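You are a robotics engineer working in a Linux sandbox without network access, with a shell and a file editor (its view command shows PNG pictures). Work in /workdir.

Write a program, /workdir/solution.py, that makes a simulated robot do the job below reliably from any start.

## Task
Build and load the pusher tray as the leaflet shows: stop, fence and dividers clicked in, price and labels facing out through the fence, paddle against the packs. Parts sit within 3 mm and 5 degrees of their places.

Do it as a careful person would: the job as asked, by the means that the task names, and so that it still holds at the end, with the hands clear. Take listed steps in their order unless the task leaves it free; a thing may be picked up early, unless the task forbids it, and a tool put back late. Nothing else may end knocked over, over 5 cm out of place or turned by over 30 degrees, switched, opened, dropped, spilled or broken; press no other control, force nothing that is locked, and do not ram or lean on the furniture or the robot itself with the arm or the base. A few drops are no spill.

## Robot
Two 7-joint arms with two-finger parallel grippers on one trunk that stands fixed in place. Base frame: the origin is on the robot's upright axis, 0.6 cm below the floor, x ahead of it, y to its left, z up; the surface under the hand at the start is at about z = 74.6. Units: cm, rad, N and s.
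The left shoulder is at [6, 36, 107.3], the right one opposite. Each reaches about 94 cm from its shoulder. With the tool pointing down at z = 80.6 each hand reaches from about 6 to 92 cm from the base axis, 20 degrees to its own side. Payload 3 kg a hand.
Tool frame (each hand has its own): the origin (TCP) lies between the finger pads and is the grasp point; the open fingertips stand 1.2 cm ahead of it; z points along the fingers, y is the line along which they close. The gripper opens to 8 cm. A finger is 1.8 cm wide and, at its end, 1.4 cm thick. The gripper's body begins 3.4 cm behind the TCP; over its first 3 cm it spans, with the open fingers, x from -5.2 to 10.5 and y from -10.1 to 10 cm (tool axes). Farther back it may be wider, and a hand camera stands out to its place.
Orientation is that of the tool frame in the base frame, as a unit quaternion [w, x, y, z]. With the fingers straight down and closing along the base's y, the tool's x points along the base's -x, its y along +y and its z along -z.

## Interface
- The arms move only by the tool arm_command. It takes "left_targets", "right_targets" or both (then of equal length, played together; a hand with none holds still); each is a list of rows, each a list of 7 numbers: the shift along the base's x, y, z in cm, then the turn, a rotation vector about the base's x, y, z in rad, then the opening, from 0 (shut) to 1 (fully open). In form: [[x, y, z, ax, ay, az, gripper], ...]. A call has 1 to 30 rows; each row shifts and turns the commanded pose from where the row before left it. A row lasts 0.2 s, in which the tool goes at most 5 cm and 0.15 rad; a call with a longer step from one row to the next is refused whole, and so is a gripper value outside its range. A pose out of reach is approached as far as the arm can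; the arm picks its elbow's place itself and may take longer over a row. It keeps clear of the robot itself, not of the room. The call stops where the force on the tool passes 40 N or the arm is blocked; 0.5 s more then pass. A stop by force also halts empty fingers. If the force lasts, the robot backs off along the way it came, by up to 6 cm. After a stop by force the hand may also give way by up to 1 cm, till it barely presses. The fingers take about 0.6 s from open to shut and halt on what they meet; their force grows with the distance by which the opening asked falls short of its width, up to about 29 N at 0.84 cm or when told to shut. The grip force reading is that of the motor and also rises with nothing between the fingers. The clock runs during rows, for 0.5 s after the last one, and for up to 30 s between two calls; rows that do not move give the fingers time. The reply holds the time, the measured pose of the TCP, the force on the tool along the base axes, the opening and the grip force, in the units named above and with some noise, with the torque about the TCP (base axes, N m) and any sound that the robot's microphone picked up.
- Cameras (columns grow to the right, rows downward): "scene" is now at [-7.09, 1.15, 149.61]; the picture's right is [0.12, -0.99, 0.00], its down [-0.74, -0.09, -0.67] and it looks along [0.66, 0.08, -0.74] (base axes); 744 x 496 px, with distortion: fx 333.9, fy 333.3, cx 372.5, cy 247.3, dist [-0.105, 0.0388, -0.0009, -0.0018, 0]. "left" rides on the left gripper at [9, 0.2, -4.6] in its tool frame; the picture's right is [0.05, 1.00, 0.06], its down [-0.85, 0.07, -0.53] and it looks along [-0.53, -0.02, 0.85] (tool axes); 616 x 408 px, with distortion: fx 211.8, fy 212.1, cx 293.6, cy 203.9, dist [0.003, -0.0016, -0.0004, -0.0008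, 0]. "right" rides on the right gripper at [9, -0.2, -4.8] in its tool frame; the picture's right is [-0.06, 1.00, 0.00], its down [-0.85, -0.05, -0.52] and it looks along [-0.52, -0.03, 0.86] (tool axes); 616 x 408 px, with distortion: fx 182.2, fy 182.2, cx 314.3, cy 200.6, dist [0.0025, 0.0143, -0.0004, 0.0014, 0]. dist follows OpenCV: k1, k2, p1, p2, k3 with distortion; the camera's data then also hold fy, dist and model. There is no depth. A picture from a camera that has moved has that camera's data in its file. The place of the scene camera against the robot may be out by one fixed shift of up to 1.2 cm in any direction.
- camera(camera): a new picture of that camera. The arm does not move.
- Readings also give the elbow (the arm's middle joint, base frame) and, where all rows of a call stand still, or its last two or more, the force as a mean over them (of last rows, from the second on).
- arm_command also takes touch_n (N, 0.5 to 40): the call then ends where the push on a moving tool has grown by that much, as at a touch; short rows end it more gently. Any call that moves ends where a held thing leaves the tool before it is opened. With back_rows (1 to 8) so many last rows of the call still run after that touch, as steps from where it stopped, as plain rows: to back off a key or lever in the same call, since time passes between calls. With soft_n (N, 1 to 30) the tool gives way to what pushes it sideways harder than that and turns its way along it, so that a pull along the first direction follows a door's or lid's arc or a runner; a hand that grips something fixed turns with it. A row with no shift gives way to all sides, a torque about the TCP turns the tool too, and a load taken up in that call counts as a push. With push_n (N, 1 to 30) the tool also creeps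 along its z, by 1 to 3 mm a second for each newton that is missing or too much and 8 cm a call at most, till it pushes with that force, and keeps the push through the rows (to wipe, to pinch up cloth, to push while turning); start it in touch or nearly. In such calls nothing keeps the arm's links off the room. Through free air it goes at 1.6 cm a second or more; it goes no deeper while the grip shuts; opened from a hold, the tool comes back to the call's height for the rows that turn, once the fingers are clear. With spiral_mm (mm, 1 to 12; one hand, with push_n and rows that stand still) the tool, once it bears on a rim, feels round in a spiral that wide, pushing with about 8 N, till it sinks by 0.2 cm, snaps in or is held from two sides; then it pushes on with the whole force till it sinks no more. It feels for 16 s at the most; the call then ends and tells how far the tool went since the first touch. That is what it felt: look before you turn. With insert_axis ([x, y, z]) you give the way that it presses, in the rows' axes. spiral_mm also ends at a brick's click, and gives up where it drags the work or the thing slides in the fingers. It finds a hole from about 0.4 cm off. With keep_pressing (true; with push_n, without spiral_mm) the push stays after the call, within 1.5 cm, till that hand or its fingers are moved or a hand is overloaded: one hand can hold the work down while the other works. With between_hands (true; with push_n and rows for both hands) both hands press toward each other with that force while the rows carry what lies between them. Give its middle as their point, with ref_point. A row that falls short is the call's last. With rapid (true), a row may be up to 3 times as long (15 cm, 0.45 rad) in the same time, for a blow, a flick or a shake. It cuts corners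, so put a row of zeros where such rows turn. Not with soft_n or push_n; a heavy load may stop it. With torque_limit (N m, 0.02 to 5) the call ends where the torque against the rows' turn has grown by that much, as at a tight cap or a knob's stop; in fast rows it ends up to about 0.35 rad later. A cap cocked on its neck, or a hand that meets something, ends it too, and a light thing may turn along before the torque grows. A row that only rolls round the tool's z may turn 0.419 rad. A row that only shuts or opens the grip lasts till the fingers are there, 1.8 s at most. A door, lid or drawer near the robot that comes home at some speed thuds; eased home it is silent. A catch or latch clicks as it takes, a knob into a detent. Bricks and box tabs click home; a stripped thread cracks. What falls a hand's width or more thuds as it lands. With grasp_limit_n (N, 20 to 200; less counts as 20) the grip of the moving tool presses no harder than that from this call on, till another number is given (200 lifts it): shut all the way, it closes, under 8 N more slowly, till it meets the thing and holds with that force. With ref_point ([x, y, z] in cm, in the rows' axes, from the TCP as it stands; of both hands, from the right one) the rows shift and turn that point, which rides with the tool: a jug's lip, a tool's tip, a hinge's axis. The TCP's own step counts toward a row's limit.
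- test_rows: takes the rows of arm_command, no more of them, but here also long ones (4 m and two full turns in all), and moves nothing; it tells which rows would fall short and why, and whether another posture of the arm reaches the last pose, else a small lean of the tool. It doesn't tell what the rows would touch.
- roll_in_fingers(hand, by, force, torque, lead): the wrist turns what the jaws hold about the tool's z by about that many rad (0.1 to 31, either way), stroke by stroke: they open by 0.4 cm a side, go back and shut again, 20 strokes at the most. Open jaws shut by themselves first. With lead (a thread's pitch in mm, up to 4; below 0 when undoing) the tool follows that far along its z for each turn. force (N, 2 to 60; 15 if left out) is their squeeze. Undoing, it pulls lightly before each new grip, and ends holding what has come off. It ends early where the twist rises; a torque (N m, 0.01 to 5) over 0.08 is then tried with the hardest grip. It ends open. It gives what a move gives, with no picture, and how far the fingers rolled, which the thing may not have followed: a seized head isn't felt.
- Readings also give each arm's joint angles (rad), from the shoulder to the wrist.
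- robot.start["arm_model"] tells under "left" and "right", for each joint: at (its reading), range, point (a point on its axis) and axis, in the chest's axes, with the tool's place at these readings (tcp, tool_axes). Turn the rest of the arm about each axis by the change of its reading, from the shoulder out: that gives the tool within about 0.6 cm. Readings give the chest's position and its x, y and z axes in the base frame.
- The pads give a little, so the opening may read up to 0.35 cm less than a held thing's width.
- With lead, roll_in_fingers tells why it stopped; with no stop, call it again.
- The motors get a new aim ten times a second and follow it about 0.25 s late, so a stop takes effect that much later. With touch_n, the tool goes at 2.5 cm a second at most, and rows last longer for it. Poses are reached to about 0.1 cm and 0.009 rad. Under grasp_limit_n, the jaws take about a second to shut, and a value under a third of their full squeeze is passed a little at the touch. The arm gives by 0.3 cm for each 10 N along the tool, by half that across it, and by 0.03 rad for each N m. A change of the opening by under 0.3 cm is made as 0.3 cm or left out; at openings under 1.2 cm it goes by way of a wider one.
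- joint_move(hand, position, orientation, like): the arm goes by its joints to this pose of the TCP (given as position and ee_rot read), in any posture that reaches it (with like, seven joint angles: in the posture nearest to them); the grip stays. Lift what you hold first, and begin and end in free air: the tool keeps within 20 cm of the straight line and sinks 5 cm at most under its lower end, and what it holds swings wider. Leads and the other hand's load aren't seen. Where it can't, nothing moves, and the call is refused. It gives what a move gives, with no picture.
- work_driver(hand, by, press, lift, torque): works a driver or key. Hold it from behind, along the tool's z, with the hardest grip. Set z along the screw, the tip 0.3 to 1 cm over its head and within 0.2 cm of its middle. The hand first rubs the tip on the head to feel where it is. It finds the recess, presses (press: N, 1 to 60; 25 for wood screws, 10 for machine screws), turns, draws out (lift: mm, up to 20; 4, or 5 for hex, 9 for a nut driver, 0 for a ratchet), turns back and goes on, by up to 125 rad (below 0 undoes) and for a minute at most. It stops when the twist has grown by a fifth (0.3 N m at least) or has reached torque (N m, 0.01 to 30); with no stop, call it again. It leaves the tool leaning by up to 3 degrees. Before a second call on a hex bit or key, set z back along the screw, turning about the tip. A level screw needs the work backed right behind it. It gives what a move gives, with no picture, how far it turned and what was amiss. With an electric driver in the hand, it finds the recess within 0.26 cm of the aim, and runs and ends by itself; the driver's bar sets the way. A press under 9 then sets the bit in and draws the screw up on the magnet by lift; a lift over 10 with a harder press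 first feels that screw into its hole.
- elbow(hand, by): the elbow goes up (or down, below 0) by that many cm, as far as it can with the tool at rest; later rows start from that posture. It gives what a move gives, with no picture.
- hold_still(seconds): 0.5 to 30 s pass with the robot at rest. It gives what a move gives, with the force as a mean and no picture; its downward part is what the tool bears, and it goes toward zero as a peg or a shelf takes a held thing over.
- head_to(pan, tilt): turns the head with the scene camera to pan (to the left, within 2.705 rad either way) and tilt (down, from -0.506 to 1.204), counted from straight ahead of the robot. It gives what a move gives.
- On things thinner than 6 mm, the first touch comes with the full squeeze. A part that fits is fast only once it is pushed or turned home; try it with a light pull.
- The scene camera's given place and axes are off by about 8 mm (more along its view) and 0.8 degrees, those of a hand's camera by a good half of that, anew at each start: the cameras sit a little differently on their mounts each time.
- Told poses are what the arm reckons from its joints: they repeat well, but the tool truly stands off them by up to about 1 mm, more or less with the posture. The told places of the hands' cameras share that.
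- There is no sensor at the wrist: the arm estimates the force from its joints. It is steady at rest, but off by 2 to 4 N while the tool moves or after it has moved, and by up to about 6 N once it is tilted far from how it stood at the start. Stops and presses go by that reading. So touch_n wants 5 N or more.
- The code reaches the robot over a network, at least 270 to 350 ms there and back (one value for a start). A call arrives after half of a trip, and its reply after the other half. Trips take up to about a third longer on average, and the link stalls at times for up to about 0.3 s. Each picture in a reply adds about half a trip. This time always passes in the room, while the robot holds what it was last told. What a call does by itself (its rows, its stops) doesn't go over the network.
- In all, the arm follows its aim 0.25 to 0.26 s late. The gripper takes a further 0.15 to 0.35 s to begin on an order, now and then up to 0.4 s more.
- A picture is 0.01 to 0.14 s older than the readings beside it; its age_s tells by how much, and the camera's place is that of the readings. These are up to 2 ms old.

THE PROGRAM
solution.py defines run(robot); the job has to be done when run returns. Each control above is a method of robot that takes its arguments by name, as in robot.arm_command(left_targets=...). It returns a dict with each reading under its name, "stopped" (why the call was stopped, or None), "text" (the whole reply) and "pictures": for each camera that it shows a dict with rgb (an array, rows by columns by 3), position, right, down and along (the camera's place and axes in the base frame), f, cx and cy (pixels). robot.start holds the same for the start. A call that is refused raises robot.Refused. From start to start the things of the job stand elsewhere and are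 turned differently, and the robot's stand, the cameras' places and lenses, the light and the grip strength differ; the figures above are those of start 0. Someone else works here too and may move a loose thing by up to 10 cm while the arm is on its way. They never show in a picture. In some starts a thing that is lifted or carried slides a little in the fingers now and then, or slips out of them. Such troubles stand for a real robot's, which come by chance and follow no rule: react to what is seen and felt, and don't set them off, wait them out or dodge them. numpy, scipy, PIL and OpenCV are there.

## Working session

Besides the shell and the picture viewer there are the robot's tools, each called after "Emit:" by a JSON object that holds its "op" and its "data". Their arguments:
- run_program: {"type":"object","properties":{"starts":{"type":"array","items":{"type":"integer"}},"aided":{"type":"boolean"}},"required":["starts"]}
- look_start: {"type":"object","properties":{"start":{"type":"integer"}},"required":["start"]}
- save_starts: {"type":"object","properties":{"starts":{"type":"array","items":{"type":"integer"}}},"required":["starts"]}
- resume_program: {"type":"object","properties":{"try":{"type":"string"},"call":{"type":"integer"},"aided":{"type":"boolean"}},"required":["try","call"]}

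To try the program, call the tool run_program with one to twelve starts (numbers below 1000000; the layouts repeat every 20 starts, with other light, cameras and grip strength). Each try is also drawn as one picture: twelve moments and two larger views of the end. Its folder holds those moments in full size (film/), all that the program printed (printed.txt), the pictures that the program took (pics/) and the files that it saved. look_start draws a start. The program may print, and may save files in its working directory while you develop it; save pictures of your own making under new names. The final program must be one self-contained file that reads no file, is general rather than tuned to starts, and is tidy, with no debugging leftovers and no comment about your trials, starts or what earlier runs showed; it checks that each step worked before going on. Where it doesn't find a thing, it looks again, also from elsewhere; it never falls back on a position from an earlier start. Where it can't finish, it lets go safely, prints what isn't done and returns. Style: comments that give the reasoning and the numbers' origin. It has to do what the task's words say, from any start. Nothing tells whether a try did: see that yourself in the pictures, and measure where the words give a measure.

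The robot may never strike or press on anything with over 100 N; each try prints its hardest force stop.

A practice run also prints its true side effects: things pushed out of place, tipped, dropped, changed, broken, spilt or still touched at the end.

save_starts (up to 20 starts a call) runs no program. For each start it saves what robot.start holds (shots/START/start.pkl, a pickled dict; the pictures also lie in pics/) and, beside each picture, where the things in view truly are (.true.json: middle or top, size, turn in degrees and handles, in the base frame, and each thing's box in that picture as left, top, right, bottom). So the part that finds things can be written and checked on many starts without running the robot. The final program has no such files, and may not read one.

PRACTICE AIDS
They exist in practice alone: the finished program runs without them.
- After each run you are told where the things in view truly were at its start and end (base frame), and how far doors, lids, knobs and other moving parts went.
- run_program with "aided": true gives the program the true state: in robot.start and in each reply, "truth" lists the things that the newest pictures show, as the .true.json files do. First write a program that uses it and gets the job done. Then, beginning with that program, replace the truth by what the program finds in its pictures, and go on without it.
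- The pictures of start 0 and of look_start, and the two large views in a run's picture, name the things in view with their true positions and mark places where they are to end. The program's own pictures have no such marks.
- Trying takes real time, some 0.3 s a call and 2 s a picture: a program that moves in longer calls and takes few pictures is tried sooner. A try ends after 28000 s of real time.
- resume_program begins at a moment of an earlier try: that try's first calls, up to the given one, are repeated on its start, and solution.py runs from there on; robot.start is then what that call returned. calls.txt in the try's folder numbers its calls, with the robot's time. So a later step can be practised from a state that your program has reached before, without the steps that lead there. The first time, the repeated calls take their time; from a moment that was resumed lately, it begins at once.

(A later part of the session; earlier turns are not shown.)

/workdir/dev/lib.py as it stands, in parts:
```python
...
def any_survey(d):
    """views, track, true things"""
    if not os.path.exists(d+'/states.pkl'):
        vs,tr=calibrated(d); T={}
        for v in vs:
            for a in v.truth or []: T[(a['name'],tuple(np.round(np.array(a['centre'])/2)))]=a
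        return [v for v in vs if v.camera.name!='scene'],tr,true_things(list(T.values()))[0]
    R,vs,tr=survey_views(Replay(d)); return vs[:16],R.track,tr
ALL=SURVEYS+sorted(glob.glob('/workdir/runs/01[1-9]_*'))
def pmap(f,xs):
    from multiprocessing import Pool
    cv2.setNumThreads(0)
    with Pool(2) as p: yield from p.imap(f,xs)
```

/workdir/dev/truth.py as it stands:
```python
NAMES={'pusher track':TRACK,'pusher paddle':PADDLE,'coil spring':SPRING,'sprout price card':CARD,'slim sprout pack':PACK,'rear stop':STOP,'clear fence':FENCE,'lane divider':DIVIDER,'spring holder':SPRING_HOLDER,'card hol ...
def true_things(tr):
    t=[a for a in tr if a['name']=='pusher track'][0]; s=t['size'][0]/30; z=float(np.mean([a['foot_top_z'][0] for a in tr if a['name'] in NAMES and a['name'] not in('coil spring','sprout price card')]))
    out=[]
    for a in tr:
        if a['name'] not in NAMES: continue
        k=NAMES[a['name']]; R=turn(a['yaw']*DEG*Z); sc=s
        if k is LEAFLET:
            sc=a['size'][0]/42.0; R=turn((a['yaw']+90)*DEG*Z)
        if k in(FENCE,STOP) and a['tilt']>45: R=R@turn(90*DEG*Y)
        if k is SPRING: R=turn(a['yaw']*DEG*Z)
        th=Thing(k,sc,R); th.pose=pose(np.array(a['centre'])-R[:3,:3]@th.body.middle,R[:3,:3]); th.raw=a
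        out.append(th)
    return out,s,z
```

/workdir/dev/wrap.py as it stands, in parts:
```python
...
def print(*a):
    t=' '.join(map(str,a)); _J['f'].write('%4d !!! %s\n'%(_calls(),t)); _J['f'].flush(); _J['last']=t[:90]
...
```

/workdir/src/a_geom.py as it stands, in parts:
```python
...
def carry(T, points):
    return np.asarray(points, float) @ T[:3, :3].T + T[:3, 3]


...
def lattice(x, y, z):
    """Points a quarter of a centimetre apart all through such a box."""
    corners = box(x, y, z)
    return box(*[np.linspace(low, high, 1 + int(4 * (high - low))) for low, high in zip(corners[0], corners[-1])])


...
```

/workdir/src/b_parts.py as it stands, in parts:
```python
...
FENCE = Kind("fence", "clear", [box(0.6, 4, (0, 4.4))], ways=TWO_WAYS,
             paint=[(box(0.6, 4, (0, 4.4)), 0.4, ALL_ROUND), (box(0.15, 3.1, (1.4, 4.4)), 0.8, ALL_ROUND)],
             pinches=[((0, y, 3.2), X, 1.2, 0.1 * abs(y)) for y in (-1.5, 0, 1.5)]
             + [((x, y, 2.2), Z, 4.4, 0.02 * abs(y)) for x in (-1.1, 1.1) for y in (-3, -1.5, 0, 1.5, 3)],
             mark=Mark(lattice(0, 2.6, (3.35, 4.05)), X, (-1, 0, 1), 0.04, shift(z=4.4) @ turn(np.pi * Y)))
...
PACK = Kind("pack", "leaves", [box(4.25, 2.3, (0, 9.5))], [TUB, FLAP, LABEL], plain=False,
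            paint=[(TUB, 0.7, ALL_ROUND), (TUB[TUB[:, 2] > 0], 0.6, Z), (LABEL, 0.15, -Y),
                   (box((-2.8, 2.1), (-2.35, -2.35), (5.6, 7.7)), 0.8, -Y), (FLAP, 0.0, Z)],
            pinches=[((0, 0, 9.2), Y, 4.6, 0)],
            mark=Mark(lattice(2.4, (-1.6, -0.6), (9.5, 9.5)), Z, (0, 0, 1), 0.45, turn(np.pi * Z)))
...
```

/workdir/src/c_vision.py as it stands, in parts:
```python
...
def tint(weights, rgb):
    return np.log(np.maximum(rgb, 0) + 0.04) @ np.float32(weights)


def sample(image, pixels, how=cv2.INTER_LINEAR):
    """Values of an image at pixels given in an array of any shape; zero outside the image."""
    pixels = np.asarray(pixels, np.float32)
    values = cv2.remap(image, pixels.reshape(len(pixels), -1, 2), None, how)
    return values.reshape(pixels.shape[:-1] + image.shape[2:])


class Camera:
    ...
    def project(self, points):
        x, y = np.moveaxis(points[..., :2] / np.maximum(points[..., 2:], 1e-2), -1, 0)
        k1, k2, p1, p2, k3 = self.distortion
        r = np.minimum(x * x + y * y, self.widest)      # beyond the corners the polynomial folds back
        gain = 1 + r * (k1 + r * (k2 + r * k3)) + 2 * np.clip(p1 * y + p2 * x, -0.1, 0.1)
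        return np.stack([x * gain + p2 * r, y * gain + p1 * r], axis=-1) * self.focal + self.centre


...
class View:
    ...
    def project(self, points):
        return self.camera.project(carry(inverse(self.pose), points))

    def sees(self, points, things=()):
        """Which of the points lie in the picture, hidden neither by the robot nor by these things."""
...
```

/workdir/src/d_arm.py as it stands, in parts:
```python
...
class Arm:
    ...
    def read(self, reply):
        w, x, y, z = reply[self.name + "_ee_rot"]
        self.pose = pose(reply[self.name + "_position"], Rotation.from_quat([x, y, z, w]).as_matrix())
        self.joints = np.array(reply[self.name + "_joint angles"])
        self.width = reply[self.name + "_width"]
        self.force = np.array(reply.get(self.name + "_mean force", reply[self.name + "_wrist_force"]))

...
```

```bash
cd /workdir && cat > tmp/t18.py <<'EOF'
exec(open('/workdir/dev/lib.py').read())
def one(d):
    vs,track,tr=any_survey(d); out=d.split('/')[-1][9:].ljust(4)
    def med(t,P,w):
        a=[]
        for v in vs:
            Q=carry(t.pose,P*t.scale); Q=Q[v.sees(Q,[x for x in tr if x.kind is not t.kind])]
            if len(Q)>20: a.append(tint(w,np.median(sample(v.rgb,v.project(Q)),axis=0)))
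        return 100*np.median(a)
    for w in [(-1,2,-1),(1,-1,0),(1,-.2,-.8)]:
        out+=' | tr %3d'%med(track,lattice(12,5,(1.2,1.2))[::7],w)
        pk=[t for t in tr if t.kind is PACK]
        out+=' flap %3d'%np.mean([med(t,PACK.mark.patch,w) for t in pk])+' lv %3d'%np.mean([med(t,PACK.mark.patch*[1,-1,1],w) for t in pk])
    f=[t for t in tr if t.kind is FENCE][0]
    return out+' fence %d'%med(f,lattice(0,2.6,(1.6,2.8)),(-1,0,1))
for o in pmap(one,ALL): print(o)
EOF
OMP_NUM_THREADS=1 python tmp/t18.py
```

```text
3    | tr   0 flap   0 lv   8 | tr   0 flap   0 lv   1 | tr   0 flap   0 lv   9 fence 8
7    | tr  -5 flap  -4 lv   8 | tr   2 flap   0 lv   0 | tr   0 flap  -2 lv   7 fence 11
100  | tr   2 flap   7 lv  18 | tr   0 flap  -3 lv  -3 | tr   0 flap  -1 lv   8 fence 9
101  | tr  -1 flap   3 lv  15 | tr   0 flap  -1 lv  -1 | tr  -1 flap   0 lv   9 fence 9
102  | tr  -5 flap  -3 lv   6 | tr   0 flap   0 lv   0 | tr  -3 flap  -2 lv   5 fence 12
104  | tr  -5 flap  -1 lv  10 | tr   2 flap   0 lv   0 | tr  -1 flap  -2 lv   8 fence 10
106  | tr  -3 flap   0 lv  12 | tr   0 flap   0 lv   0 | tr  -3 flap   0 lv   8 fence 10
108  | tr  -3 flap   1 lv  11 | tr   0 flap  -1 lv  -2 | tr  -3 flap   0 lv   5 fence 8
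109  | tr  -1 flap   0 lv   8 | tr   0 flap   0 lv   0 | tr   0 flap   0 lv   6 fence 7
112  | tr  -2 flap   0 lv  20 | tr  -1 flap   0 lv  -1 | tr  -4 flap   0 lv  12 fence 11
113  | tr  -6 flap   1 lv   7 | tr   1 flap   0 lv   0 | tr  -2 flap   1 lv   8 fence 7
114  | tr  -1 flap   0 lv  10 | tr   1 flap   0 lv   0 | tr   0 flap   0 lv   7 fence 8
116  | tr  -2 flap  -1 lv   9 | tr   0 flap   0 lv  -1 | tr  -2 flap  -2 lv   5 fence 10
117  | tr  -5 flap   1 lv   8 | tr   2 flap   0 lv   1 | tr   0 flap   2 lv   8 fence 9
0    | tr  -2 flap  -1 lv   7 | tr   1 flap   0 lv   0 | tr   0 flap  -1 lv   6 fence 9
1    | tr  -5 flap  -2 lv  11 | tr   2 flap   1 lv   1 | tr   0 flap   1 lv  12 fence 8
2    | tr   9 flap   7 lv  12 | tr  -1 flap  -3 lv  -1 | tr   3 flap   0 lv   7 fence 7
4    | tr  -6 flap  -2 lv   7 | tr   2 flap   0 lv   0 | tr   0 flap  -1 lv   7 fence 9
5    | tr  -5 flap  -2 lv   9 | tr   0 flap   0 lv   0 | tr  -2 flap  -1 lv   7 fence 11
7    | tr  -5 flap  -4 lv   8 | tr   2 flap   1 lv   1 | tr   0 flap  -1 lv  10 fence 9
```

```bash
cd /workdir && wc -l src/*.py && cat src/a_geom.py src/b_parts.py
```

```text
   149 src/a_geom.py
   174 src/b_parts.py
   404 src/c_vision.py
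   222 src/d_arm.py
   182 src/e_room.py
   132 src/f_plan.py
   329 src/g_eyes.py
   217 src/h_hands.py
   224 src/i_job.py
  2033 total
import collections
import copy
import itertools

import cv2
import numpy as np
from scipy.linalg import block_diag
from scipy.spatial import ConvexHull
from scipy.spatial.distance import cdist
from scipy.spatial.transform import Rotation

# ---------------------------------------------------------------------------------------------
# Geometry. Lengths are in cm, angles in rad; a pose is a 4 x 4 matrix.
# ---------------------------------------------------------------------------------------------

X, Y, Z = np.eye(3)
DEG = np.pi / 180


def unit(v):
    v = np.asarray(v, float)
    return v / np.maximum(np.linalg.norm(v, axis=-1, keepdims=True), 1e-12)


def pose(at=(0, 0, 0), axes=np.eye(3)):
    T = np.eye(4)
    T[:3, :3], T[:3, 3] = axes, at
    return T


def shift(x=0.0, y=0.0, z=0.0):
    return pose((x, y, z))


def up(height, T):
    return shift(z=height) @ T


def turn(vector):
    return pose(axes=cv2.Rodrigues(np.array(vector, float))[0])


def inverse(T):
    return pose(-T[:3, :3].T @ T[:3, 3], T[:3, :3].T)


def carry(T, points):
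    return np.asarray(points, float) @ T[:3, :3].T + T[:3, 3]


def step_between(A, B):
    """Shift and rotation vector, along the base's axes, that take pose A to pose B."""
    return np.r_[B[:3, 3] - A[:3, 3], Rotation.from_matrix(B[:3, :3] @ A[:3, :3].T).as_rotvec()]


def stepped(T, step):
    return pose(T[:3, 3] + step[:3], turn(step[3:6])[:3, :3] @ T[:3, :3])


def apart(A, B):
    """Distance and angle between two poses."""
    step = step_between(A, B)
    return np.linalg.norm(step[:3]), np.linalg.norm(step[3:])


def box(x, y, z):
    """Corners of a box; each argument is a (low, high) pair or a half width."""
    return np.array(list(itertools.product(*[(-a, a) if np.isscalar(a) else a for a in (x, y, z)])), float)


def lattice(x, y, z):
    """Points a quarter of a centimetre apart all through such a box."""
    corners = box(x, y, z)
    return box(*[np.linspace(low, high, 1 + int(4 * (high - low))) for low, high in zip(corners[0], corners[-1])])


class Solid:
    """The convex hull of some points."""

    def __init__(self, corners):
        self.corners = np.asarray(corners, float)
        self.low, self.high = self.corners.min(axis=0), self.corners.max(axis=0)
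        hull = ConvexHull(self.corners)
        planes = np.unique(hull.equations.round(6) + 0.0, axis=0)
        self.normals, self.offsets, self.volume = planes[:, :3], planes[:, 3], hull.volume

    def gap(self, points):
        """Distance of points from the solid, below zero inside; exact for a box, else never too long."""
        faces = (points @ self.normals.T + self.offsets).max(axis=-1)
        bounds = np.linalg.norm(points - np.clip(points, self.low, self.high), axis=-1)
        return np.where(bounds > 0, np.maximum(faces, bounds), faces)

    def edges(self):
        """Both ends of each sharp edge, and the normals of its two faces."""
        on = abs(self.corners @ self.normals.T + self.offsets) < 1e-3
        for i, j in itertools.combinations(range(len(self.normals)), 2):
            ends = self.corners[on[:, i] & on[:, j]]
            if len(ends) >= 2:
                order = np.argsort(ends @ np.cross(self.normals[i], self.normals[j]))
                yield ends[order[0]], ends[order[-1]], self.normals[i], self.normals[j]

    def hides(self, eye, points, grown):
        """Whether the line from the eye to each point passes through the solid, grown by so much."""
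        a = self.normals @ eye + self.offsets - grown
        b = points @ self.normals.T + self.offsets - grown
        cut = a / np.where(abs(a - b) < 1e-9, 1e-9, a - b)
        enter = np.where(a > 0, cut, 0).max(axis=1)
        leave = np.where(b > 0, cut, 1).min(axis=1)
        return (enter < leave) & ~((a > 0) & (b > 0)).any(axis=1)


class Shape:
    """A union of solids, with points strung along those of its edges that can show in a picture."""

    def __init__(self, hulls, spacing):
        self.set_solids(hulls)
        rows = []
        ring = (np.arange(24) + 0.37) * np.pi / 12
        for number, (a, b, n1, n2) in enumerate(e for s in self.solids for e in s.edges()):
            count = int(np.linalg.norm(b - a) / spacing)
            along = unit(b - a)
            around = 0.02 * (np.outer(np.cos(ring), n1) + np.outer(np.sin(ring), np.cross(along, n1)))
            points = a + np.outer((np.arange(count) + 0.5) / max(count, 1), b - a)
            # Where two solids meet flush, half or all of a small ring round the edge is inside
            # the union, and there is no edge to be seen.
            inside = (self.gap(points[:, None] + around) < 0).sum(axis=1)
            rows += [np.r_[p, along, n1, n2, number] for p in points[~np.isin(inside, (12, 24))]]
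        rows = np.array(rows)
        self.points, self.along = rows[:, 0:3], rows[:, 3:6]
        self.faces, self.edge = rows[:, 6:12].reshape(-1, 2, 3), rows[:, 12].astype(int)

    def set_solids(self, hulls):
        self.solids = [Solid(h) for h in hulls]
        self.corners = np.vstack([s.corners for s in self.solids])
        self.low, self.high = self.corners.min(axis=0), self.corners.max(axis=0)
        self.middle = (self.low + self.high) / 2
        self.radius = np.linalg.norm(self.corners - self.middle, axis=1).max()

    def scaled(self, scale):
        shape = copy.copy(self)
        shape.set_solids([s.corners * scale for s in self.solids])
        shape.points = self.points * scale
        return shape

    def gap(self, points):
        return np.min([s.gap(points) for s in self.solids], axis=0)

    def hides(self, eye, points, grown):
        return np.any([s.hides(eye, points, grown) for s in self.solids], axis=0)
# ---------------------------------------------------------------------------------------------
# The kit. Sizes are those of a kit whose track is 30 cm long; all of its parts grow and shrink
# together, so one scale, measured on the track, fits them to the kit on the table. Each part's
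# frame has z up as in the finished tray.
# ---------------------------------------------------------------------------------------------

ALL_ROUND = np.zeros(3)
ONE_WAY = [np.eye(4)]
TWO_WAYS = [np.eye(4), turn(np.pi * Z)]

# A patch, seen along the normal, has a higher tint (by about the contrast) than it would after the flip.
Mark = collections.namedtuple("Mark", "patch normal weights contrast flip")


class Kind:
    """A sort of thing.

    body: the solids that it fills. look: those whose edges show, if they differ.
    paint: how strongly it shows its colour, as (hull, shade, normal) in the order of drawing; a
    hull with a normal shows from that side only. plain: whether its whole outline is of that colour.
    blot: the radius over which its colour is averaged in a search.
    ways: the turns that leave it as good as before.
    pinches: where the fingers can take it, as (point, closing axis, width, cost).
    mark: what tells it from itself turned round, where its outline does not.
    """

    def __init__(self, name, colour, body, look=None, paint=None, plain=True, blot=1.3, ways=ONE_WAY,
                 pinches=(), mark=None, spacing=0.3):
        self.name, self.colour, self.plain, self.blot = name, colour, plain, blot
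        self.ways, self.pinches, self.mark = ways, pinches, mark
        self.paint = paint or [(np.array(hull), 1.0, ALL_ROUND) for hull in look or body]
        self.body = Shape(body, spacing)
        self.look = Shape(look, spacing) if look else self.body
        self.rests = list(self.ways_to_rest())

    def ways_to_rest(self):
        """Poses on a level top at z = 0: one for each face of the hull under the centre of mass."""
        solids = self.body.solids
        centre = np.average([s.corners.mean(axis=0) for s in solids], 0, [s.volume for s in solids])
        hull, found = Solid(self.body.corners), []
        for i in np.argsort(hull.normals[:, 2]):
            down, offset = hull.normals[i], hull.offsets[i]
            foot = centre - down * (down @ centre + offset)
            slope = np.linalg.norm(np.cross(hull.normals, down), axis=1)
            steady = (hull.normals @ foot + hull.offsets < 1e-4 - 0.15 * slope).all()
            if steady and not any(carry(way, down) @ old > 0.99 for way in self.ways for old in found):
                found.append(down)
                along = unit(np.cross(Y if abs(down[1]) < 0.7 else Z, -down))
                yield shift(z=-offset) @ pose(axes=[along, np.cross(-down, along), -down])


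def rail(z):
    """The rail's head, tapered at its rear end."""
    outline = [(-12.9, 1.1), (7.5, 1.1), (8.5, 0.7)]
    return np.array([(x, side * y, height) for x, y in outline for side in (-1, 1) for height in z])


def rounded(x, y, cut, z):
    """A box with its upright edges cut off."""
    return np.vstack([box(x, y - cut, z), box(x - cut, y, z)])


SLAB = box(14.98, 6.58, (0.2, 1.2))
TRACK = Kind("track", "dark",
             [box(15, 6.6, (0, 1.2)), box((-12.9, 6), 3.2, (1.2, 1.95)), rail((1.2, 1.95))],
             [SLAB, rail((1.65, 1.95))], [(SLAB, 1.0, ALL_ROUND), (rail((1.95,)), 0.1, Z)], blot=4.0)
PADDLE = Kind("paddle", "red",
              [box((-2.5, -2.1), 3.6, (1.0, 7.2)), box(2.5, 2, (0, 1.2)), box((-0.9, 2.5), 1.5, (1.2, 2.4))],
              pinches=[((-2.3, 0, 6.7), X, 0.4, 0), ((-2.3, 2.6, 5.5), X, 0.4, 1), ((-2.3, -2.6, 5.5), X, 0.4, 1),
                       ((1.5, 0, 2.75), Y, 3.0, 0.5), ((1.5, 0, 1.6), Y, 4.0, 1)])
SPRING = Kind("spring", "red", [box(1.3, 1, 1.3)],
              [[(1.3 * np.cos(a), y, 1.3 * np.sin(a)) for a in np.arange(20) * 18 * DEG for y in (-1, 1)]],
              paint=[(box(0.6, (y, y), 0.6), 0.6, y * Y) for y in (-1, 1)], plain=False,
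              ways=[way @ turn(k * 90 * DEG * Y) for way in TWO_WAYS for k in range(4)],
              pinches=[((0, 0, 1.35), Y, 2.0, 0), ((0, 0.7, 0), X, 2.6, 1), ((0, -0.7, 0), X, 2.6, 1)], spacing=0.2)
# Round the card's slot the fence has two walls, and looks twice as blue.
FENCE = Kind("fence", "clear", [box(0.6, 4, (0, 4.4))], ways=TWO_WAYS,
             paint=[(box(0.6, 4, (0, 4.4)), 0.4, ALL_ROUND), (box(0.15, 3.1, (1.4, 4.4)), 0.8, ALL_ROUND)],
             pinches=[((0, y, 3.2), X, 1.2, 0.1 * abs(y)) for y in (-1.5, 0, 1.5)]
             + [((x, y, 2.2), Z, 4.4, 0.02 * abs(y)) for x in (-1.1, 1.1) for y in (-3, -1.5, 0, 1.5, 3)],
             mark=Mark(lattice(0, 2.6, (3.35, 4.05)), X, (-1, 0, 1), 0.04, shift(z=4.4) @ turn(np.pi * Y)))
STOP = Kind("stop", "yellow", [box(0.8, 4, (0, 1.4)), box(0.8, 1.6, (1.4, 3.4))],
            [box(0.76, 3.96, (0.04, 1.36)), box(0.76, 1.56, (1.36, 3.36))], ways=TWO_WAYS,
            pinches=[((x, 0, 3.1), Y, 3.2, 0) for x in (-0.9, 0, 0.9)] + [((0, 0, 2.8), X, 1.6, 0)])
# The side with the price has a green band along its top; the back is blank.
CARD = Kind("price card", "green", [box(3, 0.1, (0, 5.4))], plain=False,
            paint=[(box(2.9, (-0.1, -0.1), (3.9, 5.3)), 0.6, -Y)], pinches=[((0, 0, 4.7), Y, 0.2, 0)])
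DIVIDER = Kind("divider", "green",
               [box(11.5, 0.6, (0, 0.8)), box(8.6, 0.3, (4.5, 5.4)),
                np.vstack([box(11, 0.2, (0.8, 1)), box(10, 0.2, (1, 4.6)), box(9.2, 0.2, (1, 5.3))])],
               ways=TWO_WAYS, pinches=[((x, 0, 5.1), Y, 0.6, 0.2 * abs(x)) for x in (0, -3, 3)], spacing=0.4)
# A pack is a tub of leaves with a flange. Its label hangs from a white flap on the lid.
TUB = rounded(3.5, 1.65, 0.5, (0, 9.4))
FLAP, LABEL = box((-3.65, 2.9), (-2.4, 0.15), (9.45, 9.5)), box((-3.65, 2.9), (-2.35, -2.3), (1.4, 9.45))
PACK = Kind("pack", "leaves", [box(4.25, 2.3, (0, 9.5))], [TUB, FLAP, LABEL], plain=False,
            paint=[(TUB, 0.7, ALL_ROUND), (TUB[TUB[:, 2] > 0], 0.6, Z), (LABEL, 0.15, -Y),
                   (box((-2.8, 2.1), (-2.35, -2.35), (5.6, 7.7)), 0.8, -Y), (FLAP, 0.0, Z)],
            pinches=[((0, 0, 9.2), Y, 4.6, 0)],
            mark=Mark(lattice(2.4, (-1.6, -0.6), (9.5, 9.5)), Z, (0, 0, 1), 0.45, turn(np.pi * Z)))
SPRING_HOLDER = Kind("spring holder", "blue", [box(6, 2.2, (0, 1.6))], ways=TWO_WAYS)
CARD_HOLDER = Kind("card holder", "blue", [box(4.5, 2, (0, 1.6))], ways=TWO_WAYS,
                   pinches=[((x, 0, 1.7), Y, 4.0, 0) for x in (-4, -3, 3, 4)])
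# The leaflet leans back by 30 degrees from the middle of its lower edge. Its nine drawings are
# given as (y, z, half width, half height, darkness).
LEANING = turn(30 * DEG * Y)
PAGE = carry(LEANING, box((0, 0.2), 20.6, (0.1, 31.2)))
DRAWINGS = [(12.7, 22.7, 4.5, 1.7, 1.0), (0.5, 22.7, 3.9, 1.6, 0.5), (-13.5, 21, 4.9, 1.6, 0.45),
            (13, 13, 3.9, 1.6, 0.45), (-1.9, 12.7, 3.5, 1.6, 0.45), (-12.7, 13.8, 3.2, 2.4, 0.7),
            (13.8, 4.8, 2.5, 1.9, 0.8), (-0.3, 5.1, 4.9, 2.5, 1.0), (-14, 4.9, 6.1, 2.5, 0.9)]
LEAFLET = Kind("leaflet", "print", [np.vstack([PAGE * 1.03 - 0.5 * X, box((0, 19.5), 21.4, (0, 0.3))])], [PAGE],
               [(PAGE, 0.0, -X)] + [(carry(LEANING, box(0, width, height) + (0, y, z)), shade, -X)
                                    for y, z, width, height, shade in DRAWINGS],
               plain=False, blot=7.0, spacing=1.0)


SPRING_IN_HOLDER, CARD_IN_HOLDER = shift(z=2.0), shift(z=0.4)

# Where the leaflet puts each part, in the track's frame: x runs from the fence to the rear.
FACING_OUT = turn(-90 * DEG * Z)
SLAB_TOP, SOCKET_FLOOR, LANE_FLOOR = 1.2, 0.6, 1.95
PADDLE_ENTRY = shift(11.7, 0, SLAB_TOP)     # 0.7 behind the rail's end
PADDLE_SEAT = shift(3.47, 0, SLAB_TOP)
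SPRING_IN_PADDLE = shift(0.85, 0, 2.5)
FENCE_SEAT, STOP_SEAT = shift(-13.8, 0, SOCKET_FLOOR), shift(11.8, 0, SOCKET_FLOOR)
CARD_SEAT = FENCE_SEAT @ shift(z=1.4) @ FACING_OUT
DIVIDER_SEATS = [shift(-1.2, y, SOCKET_FLOOR) for y in (5.4, -5.4)]
FRONT_PACK_SEAT = shift(-10.85, 0, LANE_FLOOR) @ FACING_OUT
PACK_AT_PADDLE = shift(-4.75, 0, LANE_FLOOR - SLAB_TOP) @ FACING_OUT    # 0.05 into its face, so that they touch
# How far the spring goes into the paddle, the card into the fence, and a pack past the paddle's top.
CUP_DEPTH, SLOT_DEPTH, LANE_DEPTH = 1.2, 3.0, 6.5


class Thing:
    """One thing on the table, in a hand or in the tray."""

    def __init__(self, kind, scale, at):
        self.kind, self.pose = kind, at
        self.base = None        # the thing that it sits in, if it is not on the bare table
        self.resize(scale)

    def resize(self, scale):
        self.scale = scale
        self.body, self.look = self.kind.body.scaled(scale), self.kind.look.scaled(scale)

    def moved(self, at):
        other = copy.copy(self)
        other.pose = at
        return other

    def sized(self, T):
        """A pose given for the nominal kit, for this kit."""
        return pose(T[:3, 3] * self.scale, T[:3, :3])

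    def resting(self, rest, spot, angle):
        """Its pose in one of its ways to rest, turned by that angle, with its middle over the spot."""
        rest = self.sized(rest)
        return pose(spot) @ turn(angle * Z) @ pose(carry(rest, self.body.middle) * [-1, -1, 0]) @ rest

    @property
    def middle(self):
        return carry(self.pose, self.body.middle)

    @property
    def carrier(self):
        """The thing on the table in which this one sits, or else itself."""
        return self.base.carrier if self.base else self

    def gap(self, points):
        return self.body.gap(carry(inverse(self.pose), points))

    def off(self, place):
        """How far the thing's middle is from where it would be at that place, and by what angle."""
        angle = min(apart(self.pose, place @ way)[1] for way in self.kind.ways)
        return np.linalg.norm(self.middle - carry(place, self.body.middle)), angle
```

```bash
cd /workdir && cat src/c_vision.py
```

```text
# ---------------------------------------------------------------------------------------------
# Seeing. A thing is first found by its colour and outline, then measured by its edges.
# ---------------------------------------------------------------------------------------------


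def ramp(value, none, full):
    return np.clip((value - none) / (full - none), 0, 1)


# A colour is a list of tests on the logarithms of red, green and blue, the table's grey being
# zero: (weights, the value that fails, the value that passes). The first test also tells the
# inside of an outline from the outside.
COLOURS = {
    "red": [((1, -1, 0), 0.3, 0.6), ((1, -1.5, 0.5), 0.15, 0.35)],
    "yellow": [((0, 1, -1), 0.35, 0.65), ((1, -1, 0), 0, 0.1), ((1, -1.5, 0.5), 0.35, 0.15)],
    "green": [((-1, 1, 0), 0.12, 0.32), ((0, 1, -1), -0.05, 0.1)],
    "blue": [((-1, 0, 1), 0.2, 0.45), ((0, -1, 1), 0.05, 0.2)],
    "dark": [((0, -1, 0), 0.2, 0.5), ((-1, 0, 0), 0.2, 0.5), ((-1, 1, 0), 0.4, 0.2)],
    "clear": [((-1, 0, 1), 0, 0.1), ((-1, 0, 1), 0.35, 0.2), ((0, 1, -1), 0.08, 0.02)],
    "leaves": [((-1, 2, -1), 0.03, 0.17), ((1, -1, 0), 0.08, 0.03), ((1, -0.2, -0.8), -0.03, 0.03)],
    "print": [((-1, 0, 0), 0.1, 0.7)],
}


def tint(weights, rgb):
    return np.log(np.maximum(rgb, 0) + 0.04) @ np.float32(weights)


def sample(image, pixels, how=cv2.INTER_LINEAR):
    """Values of an image at pixels given in an array of any shape; zero outside the image."""
    pixels = np.asarray(pixels, np.float32)
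    values = cv2.remap(image, pixels.reshape(len(pixels), -1, 2), None, how)
    return values.reshape(pixels.shape[:-1] + image.shape[2:])


class Camera:
    """A lens, and how its true pose differs from the told one."""

    def __init__(self, name, picture):
        self.name, self.error = name, np.eye(4)
        self.size = np.array(picture["rgb"].shape[1::-1])
        self.focal = np.array([picture["f"], picture.get("fy", picture["f"])])
        self.centre = np.array([picture["cx"], picture["cy"]])
        self.distortion = np.array(picture.get("dist", np.zeros(5)), float)
        # The ray through every fourth pixel.
        pixels = np.stack(np.meshgrid(*[np.arange(1.5, n, 4) for n in self.size]), axis=-1)
        flat = cv2.undistortPointsIter(((pixels - self.centre) / self.focal).reshape(-1, 1, 2), np.eye(3),
                                       self.distortion, None, None, (cv2.TERM_CRITERIA_COUNT, 30, 0))
        self.rays = unit(np.dstack([flat.reshape(pixels.shape), np.ones(pixels.shape[:2])]))
        self.widest = (flat ** 2).sum(axis=-1).max()

    def project(self, points):
        x, y = np.moveaxis(points[..., :2] / np.maximum(points[..., 2:], 1e-2), -1, 0)
        k1, k2, p1, p2, k3 = self.distortion
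        r = np.minimum(x * x + y * y, self.widest)      # beyond the corners the polynomial folds back
        gain = 1 + r * (k1 + r * (k2 + r * k3)) + 2 * np.clip(p1 * y + p2 * x, -0.1, 0.1)
        return np.stack([x * gain + p2 * r, y * gain + p1 * r], axis=-1) * self.focal + self.centre


def told_pose(picture):
    axes = np.transpose([picture["right"], picture["down"], picture["along"]])
    return pose(picture["position"], Rotation.from_matrix(axes).as_matrix())


class View:
    """A picture, balanced to the table's grey, with the robot's own parts masked."""

    def __init__(self, camera, picture, balls, table_points):
        self.camera, self.told = camera, told_pose(picture)
        self.error = np.eye(4)      # of this one picture's pose, on top of the camera's
        rays = camera.rays @ self.pose[:3, :3].T
        # How far the camera sees along each ray before it meets the robot.
        depth = np.full(rays.shape[:2], 999.0)
        for centres, radii in balls:
            towards = centres - self.pose[:3, 3]
            far = np.linalg.norm(towards, axis=1)
            shows = (far > radii + 0.35) & (towards @ self.pose[:3, 2] > 2.5)
            meets = rays @ towards[shows].T > np.sqrt((far ** 2 - (radii + 0.35) ** 2)[shows])
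            depth = np.minimum(depth, np.where(meets, (far - radii)[shows], 999).min(axis=2, initial=999))
        self.depth = cv2.resize(np.float32(depth), tuple(camera.size), interpolation=cv2.INTER_NEAREST)
        self.depth[:3] = self.depth[-3:] = self.depth[:, :3] = self.depth[:, -3:] = 0
        self.free = np.float32(self.depth > 900)
        rgb = cv2.GaussianBlur(np.float32(picture["rgb"]), (0, 0), 0.6)
        shown = table_points[self.sees(table_points)]
        greys = sample(rgb, self.project(shown)) if len(shown) > 50 else rgb[::8, ::8].reshape(-1, 3)
        light = greys.mean(axis=1, keepdims=True) + 1
        lit = light[:, 0] >= 0.7 * np.percentile(light, 70)
        self.rgb = rgb / (np.median(greys[lit] / light[lit], axis=0) * np.median(light[lit]))
        self.maps = {}

    @property
    def pose(self):
        return self.told @ self.camera.error @ self.error

    @property
    def eye(self):
        return self.pose[:3, 3]

    def project(self, points):
        return self.camera.project(carry(inverse(self.pose), points))

    def sees(self, points, things=()):
        """Which of the points lie in the picture, hidden neither by the robot nor by these things."""
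        seen = sample(self.depth, self.project(points), cv2.INTER_NEAREST) > np.linalg.norm(points - self.eye, axis=1)
        for thing in things:
            towards = thing.middle - self.eye
            beside = np.linalg.norm(np.cross(unit(points - self.eye), towards), axis=-1)
            near = seen & (beside < thing.body.radius + 0.5)
            if near.any():
                back = inverse(thing.pose)
                seen[near] = ~thing.body.hides(carry(back, self.eye), carry(back, points[near]), 0.15)
        return seen

    def map_of(self, colour):
        """How much, from 0 to 1, each pixel is of that colour."""
        if colour not in self.maps:
            rgb = cv2.GaussianBlur(self.rgb, (0, 0), 0.8)
            self.maps[colour] = np.min([ramp(tint(w, rgb), none, full) for w, none, full in COLOURS[colour]], axis=0)
        return self.maps[colour]

    def uncovered(self, things):
        """Where neither the robot nor these things are; the flat track hides nothing."""
        covered = self.outline([thing for thing in things if thing.kind is not TRACK])
        return self.free * (1 - cv2.dilate(covered, np.ones((5, 5))))

    def outline(self, things):
        """1 where the things lie in the picture, else 0."""
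        mask = np.zeros_like(self.free)
        for thing in things:
            for solid in thing.look.solids:
                points = carry(inverse(self.pose) @ thing.pose, solid.corners)
                if thing.look.radius > 10:      # the lens bends long edges, and may even be beside them
                    points = np.linspace(points, points[:, None], 7).reshape(-1, 3)
                points = points[unit(points)[:, 2] > 0.2]
                if len(points):
                    fill(mask, self.camera.project(points), 1)
        return mask


def fill(image, pixels, value):
    hull = cv2.convexHull(np.int32(np.round(np.clip(pixels, -3000, 3000) * 16)))
    cv2.fillConvexPoly(image, hull, value, cv2.LINE_8, 4)


class Edges:
    """The edges of a thing that a view should show, and where it does show them."""

    def __init__(self, view, thing, others, reach):
        look, eye = thing.look, carry(inverse(thing.pose), view.eye)
        points = carry(thing.pose, look.points)
        facing = (np.einsum("nfk,nk->nf", look.faces, eye - look.points) > 0).sum(axis=1)
        shows = (facing > 0) & ~look.hides(eye, look.points, -0.01)
        shows &= view.sees(points, [t for t in others if t is not thing])
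        self.points = points = points[shows]
        self.miss = self.weight = self.blur = np.zeros(0)
        if len(points) < 2:
            return
        pixels = view.project(points)
        along = unit(view.project(points + 0.01 * look.along[shows] @ thing.pose[:3, :3].T) - pixels)
        outward = view.project(points + 0.01 * look.faces[shows].sum(axis=1) @ thing.pose[:3, :3].T) - pixels
        across = along[:, ::-1] * [-1, 1]
        across *= np.where((across * outward).sum(axis=1, keepdims=True) < 0, -1, 1)
        contour = facing[shows] == 1
        outer = contour & (sample(view.outline([thing]), pixels + 3 * across) < 0.5)
        # Inner edges are easily mistaken: take them only from close by, and not hard by another.
        number = look.edge[shows]
        crowded = ((cdist(pixels, pixels) < 3) & (number[:, None] != number)).any(axis=1)
        sharp = np.einsum("nk,nk->n", *look.faces[shows].transpose(1, 0, 2)) < 0.5
        used = outer | (reach <= 5) & (contour | sharp & ~crowded)

        steps = np.arange(-reach - 2.5, reach + 2.6, 0.5)
        strip = (pixels[:, None, None] + across[:, None, None] * steps[:, None, None]
                 + along[:, None, None] * np.arange(-3, 3.1, 1.5)[:, None])
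        profile = sample(view.rgb, strip, cv2.INTER_CUBIC).mean(axis=2)
        slope = np.linalg.norm(profile[:, 5:-3] - profile[:, 3:-5], axis=2)
        before, peak, after = slope[:, :-2], slope[:, 1:-1], slope[:, 2:]
        far = np.linalg.norm(points - view.eye, axis=1, keepdims=True)
        trust = (peak >= before) * (peak > after) * (sample(view.depth, strip[:, 5:-5, 2], cv2.INTER_NEAREST) > far) * 1.0
        if thing.kind.plain:
            weights, _, full = COLOURS[thing.kind.colour][0]
            like = tint(weights, profile[outer]) / full
            trust[outer] *= ramp(like[:, :-10] - like[:, 10:], 0.1, 0.4)
        steps = steps[5:-5]
        best = np.arange(len(points)), (trust * np.sqrt(peak) * np.exp(-(steps / reach) ** 2)).argmax(axis=1)
        curve = np.minimum(before[best] - 2 * peak[best] + after[best], -1e-9)
        self.miss = (steps[best[1]] + 0.25 * (before[best] - after[best]) / curve)[used]
        self.weight = (trust[best] * ramp(peak[best], 0.004, 0.03))[used]
        self.points = points[used]
        # How many pixels each point moves across its edge for a shift of 1 cm along x, y and z.
        self.lever = np.transpose([((view.project(points + 0.01 * axis) - pixels) * across).sum(axis=1) * 100
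                                   for axis in (X, Y, Z)])[used]
        # From close by, the half millimetre by which a part differs from its model outweighs a pixel.
        self.blur = np.hypot(0.9, 0.06 * np.linalg.norm(self.lever, axis=1))

    def effect(self, pivot):
        """The same for a shift, a turn about the pivot and a growth from it."""
        arm = self.points - pivot
        return np.c_[self.lever, np.cross(arm, self.lever), (arm * self.lever).sum(axis=1)]


def spread(shifts, turns, growth=0.0, frame=np.eye(4)):
    """How far a pose may be off: shifts along, and turns about, a frame's axes."""
    return block_diag(frame[:3, :3] * shifts, frame[:3, :3] * turns, growth)


ON_TABLE = spread((1, 1, 0.03), (0.003, 0.003, 0.3))
ANYHOW = spread(1, 0.2)
CAMERA_SPREAD = np.array([0.5, 0.5, 0.8, 0.01, 0.01, 0.01])     # as the robot's description gives them
VIEW_SPREAD = np.array([0.03, 0.03, 0.03, 0.001, 0.001, 0.001])


def fit(spreads, views, others=(), reaches=(7, 4, 3, 2, 2), cameras=()):
    """Move the things (the keys of spreads) till their edges lie on those in the views.

    The pose of each view may give a little, and so may the mounts of the cameras named. Each round
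    seeks edges within so many pixels as reaches says. Each thing is left with its support, the
    share of its edges that were found, and its doubt, the covariance of its pose.
    """
    things = list(spreads)
    slots, size = {}, 0
    for owner in [*things, *views, *cameras]:
        slots[owner] = slice(size, size + (spreads[owner].shape[1] if owner in spreads else 6))
        size = slots[owner].stop
    for view in views:
        view.error = np.eye(4)
    total = np.zeros(size)
    for reach in reaches:
        found = {(v, t): Edges(v, t, [*others, *things], reach) for v in views for t in things}
        rows = [np.zeros((0, size))]
        for (view, thing), edges in found.items():
            rows.append(np.zeros((len(edges.miss), size)))
            if len(edges.miss):
                rows[-1][:, slots[thing]] = edges.effect(thing.pose[:3, 3]) @ spreads[thing]
                of_eye = -edges.effect(view.eye) @ spread(1, 1, frame=view.pose)[:, :6]
                rows[-1][:, slots[view]] = of_eye * VIEW_SPREAD
                if view.camera in cameras:
                    rows[-1][:, slots[view.camera]] = of_eye * CAMERA_SPREAD
        J = np.vstack(rows)
        miss, weight, blur = np.hstack([[edges.miss, edges.weight, edges.blur] for edges in found.values()])
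        step = np.zeros(size)
        for tolerance in reach * np.array([0.8, 0.6, 0.45, 0.35, 0.3, 0.3, 0.3]):
            weighted = J.T * (weight * (2 / reach / blur / (1 + ((miss - J @ step) / (tolerance * blur)) ** 2)) ** 2)
            doubt = np.linalg.inv(weighted @ J + np.eye(size))
            step = doubt @ (weighted @ miss - total)
        total += step
        for thing in things:
            change = spreads[thing] @ step[slots[thing]]
            thing.pose = stepped(thing.pose, change)
            if change[6]:
                thing.resize(thing.scale * (1 + change[6]))
        for owner in [*views, *cameras]:
            change = step[slots[owner]] * (VIEW_SPREAD if owner in views else CAMERA_SPREAD)
            owner.error = owner.error @ stepped(np.eye(4), change)
    owners = np.repeat([things.index(t) for _, t in found], [len(edges.miss) for edges in found.values()])
    hits = weight * np.exp(-((miss - J @ step) / (0.8 * blur)) ** 2)
    for number, thing in enumerate(things):
        thing.support = hits[owners == number].sum() / ((owners == number).sum() + 10)
        thing.doubt = spreads[thing] @ doubt[slots[thing], slots[thing]] @ spreads[thing].T


def match(thing, poses, offsets, views, others):
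    """How well, from 0 to 1, the thing's colour is where it should be, for each pose and offset.

    It is the overlap of the views' colour maps with drawings of the thing; colour just outside
    the drawing counts against it, and what the robot or another thing covers does not count.
    """
    common, total = np.zeros((2, len(poses), len(offsets)))
    corners = np.vstack([carry(T, thing.body.corners) for T in poses])
    middle = corners.mean(axis=0)
    for view in views:
        pixels = view.project(corners)
        zoom = np.clip(8 * thing.body.radius, 40, 100) / np.ptp(pixels, axis=0).max()
        moves = (view.project(middle + offsets) - view.project(middle)) * zoom
        border, size = int(abs(moves).max()) + 2, np.int32(np.ptp(pixels, axis=0) * zoom) + 8
        if border > 200:
            continue
        corner = pixels.min(axis=0) - 3 / zoom
        counts = view.uncovered(others)
        counts, shown = [cv2.warpAffine(image, np.c_[zoom * np.eye(2), border - zoom * corner], size + 2 * border)
                         for image in (counts, counts * view.map_of(thing.kind.colour))]

        def overlap(image, drawing):
            return sample(cv2.matchTemplate(image, drawing, cv2.TM_CCORR), border + moves)

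        for number, T in enumerate(poses):
            # Drawn three times as large, since a polygon's rim pixels all count as inside.
            drawing = np.zeros(3 * size[::-1], np.float32)
            for hull, shade, normal in thing.kind.paint:
                points = carry(T, hull * thing.scale)
                if (view.eye - points[0]) @ T[:3, :3] @ normal >= 0:
                    fill(drawing, 3 * zoom * (view.project(points) - corner) + 1, max(shade, 0.01))
            drawing = cv2.resize(drawing, size, interpolation=cv2.INTER_AREA)
            around = cv2.dilate(np.float32(drawing > 0), np.ones((7, 7)))
            common[number] += 2 * overlap(shown, drawing)
            total[number] += overlap(counts, drawing ** 2) + overlap(shown ** 2, around)
    return common / (total + 20)


def agreement(thing, views, others):
    return match(thing, [thing.pose], np.zeros((1, 3)), views, others).item()


def facing(thing, views, others):
    """From 1, if the thing's mark is where it should be, to -1, if it is turned round; 0 if that doesn't show."""
    mark, contrasts = thing.kind.mark, []
    for view in views if mark else ():
        patches = [carry(thing.pose @ thing.sized(T), mark.patch * thing.scale) for T in (np.eye(4), mark.flip)]
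        shown = view.sees(patches[0], others) & view.sees(patches[1], others)
        if shown.mean() > 0.5 and abs(unit(view.eye - thing.middle) @ thing.pose[:3, :3] @ mark.normal) > 0.45:
            tints = [np.median(tint(mark.weights, sample(view.rgb, view.project(patch[shown])))) for patch in patches]
            contrasts.append((tints[0] - tints[1]) / mark.contrast)
    return np.clip(np.median(contrasts), -1, 1) if contrasts else 0


def grid(centre, half_x, half_y, step):
    x, y = np.meshgrid(*[np.arange(-half, half + step / 2, step) for half in (half_x, half_y)], indexing="ij")
    return np.stack([x, y, 0 * x], axis=-1) + centre


def likely_spots(thing, height, area, views, others, count=3):
    """The places in an area (a grid on the table) where the views agree on the thing's colour."""
    points = area.reshape(-1, 3) + height * Z
    colour, seen = np.zeros((2, len(points)))
    for view in views:
        pixels = view.project(points)
        counts = sample(view.uncovered(others), pixels) * unit(view.eye - points)[:, 2] ** 2
        colour += counts * sample(view.map_of(thing.kind.colour), pixels)
        seen += counts
    step = np.linalg.norm(area[1, 0] - area[0, 0])
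    heat = cv2.GaussianBlur((colour / (seen + 0.2)).reshape(area.shape[:2]), (0, 0), thing.kind.blot / step)
    # The floor and the neighbouring tables are coloured too, but run on for longer than any part.
    line = np.ones((1, int((2 * thing.body.radius + 8) / step) | 1))
    heat = np.minimum(*[cv2.morphologyEx(heat, cv2.MORPH_TOPHAT, way) for way in (line, line.T)]).ravel()
    least = 0.35 * heat.max()
    while count and heat.max() > least:
        spot = points[heat.argmax()]
        yield spot - height * Z
        heat[np.linalg.norm(points - spot, axis=1) < 4 * thing.kind.blot] = 0
        count -= 1


def best_views(point, views, count=5):
    """The views that show a point largest."""
    showing = [view for view in views if view.sees(point + box(1.5, 1.5, 0)).any()]
    return sorted(showing, key=lambda v: np.linalg.norm(v.eye - point) / v.camera.focal[0] ** 0.5)[:count]


def guesses(thing, rests, spot, views, others, count=3):
    """The likeliest poses of a thing that rests near a spot on the table."""
    turns = 4 * int(2 + 1.8 * min(thing.body.radius, 12))
    poses = [thing.resting(rest, spot, 2 * np.pi * k / turns) for rest in rests for k in range(turns)]
    within = 1 + 0.6 * thing.body.radius
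    offsets = grid(0, within, within, 0.3).reshape(-1, 3)
    scores = match(thing, poses, offsets, views, others).reshape(len(rests), turns, -1)
    found, least = [], max(0.8 * scores.max(), 0.2)
    while len(found) < count and scores.max() > least:
        rest, k, best = np.unravel_index(scores.argmax(), scores.shape)
        T = pose(offsets[best]) @ poses[rest * turns + k]
        if all(np.dot(thing.moved(T).off(old), (1, 5)) > 1 for old in found):
            found.append(T)
        alike = (k + np.arange(-(turns // 14), turns // 14 + 1)) % turns
        scores[rest][np.ix_(alike, np.linalg.norm(offsets - offsets[best], axis=1) < 0.4 * within)] = 0
    return found


def tumbled(thing, views, others):
    """A copy of the thing, tilted and shifted step by step toward the best match of its colour."""
    best = thing.pose
    for step in (1, 1, 0.6, 0.6, 0.3, 0.15):
        about = pose(carry(best, thing.body.middle))
        poses = [about @ turn(v * step * min(0.35, 2.5 / thing.body.radius)) @ inverse(about) @ best
                 for v in box(*[(-1, 0, 1)] * 3)]
        offsets = lattice(1, 1, 1) * 2.5 * step
        number, offset = np.unravel_index(match(thing, poses, offsets, views, others).argmax(), (27, len(offsets)))
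        best = pose(offsets[offset]) @ poses[number]
    return thing.moved(best)


def measure(thing, views, others, freedom=ON_TABLE, reaches=(8, 5, 3, 2, 2)):
    """A copy of the thing fitted to the views, with a merit: about the mean of edge support and colour match."""
    thing, others = thing.moved(thing.pose), [other for other in others if other is not thing]
    fit({thing: freedom}, views, others, reaches)
    if facing(thing, views, others) < -0.2:
        thing.pose = thing.pose @ thing.sized(thing.kind.mark.flip)
        fit({thing: freedom}, views, others, reaches)
    thing.merit = (thing.support + agreement(thing, views, others)) / 2
    if thing.kind.mark:
        thing.merit += 0.1 * (facing(thing, views, others) - 0.5)
    return thing


def find(thing, rests, area, views, others, freedom=ON_TABLE):
    """Copies of the thing at the places in the area where the views show the like of it, best first."""
    height = carry(thing.sized(rests[0]), thing.body.middle)[2]
    others = [other for other in others if other is not thing]
    candidates = []
    for spot in likely_spots(thing, height, area, views, others):
        near = best_views(spot + height * Z, views)
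        candidates += [measure(thing.moved(T), near, others, freedom) for T in guesses(thing, rests, spot, near, others)]
    return ranked(candidates)


def ranked(candidates):
    return sorted(candidates, key=lambda candidate: -candidate.merit)
```

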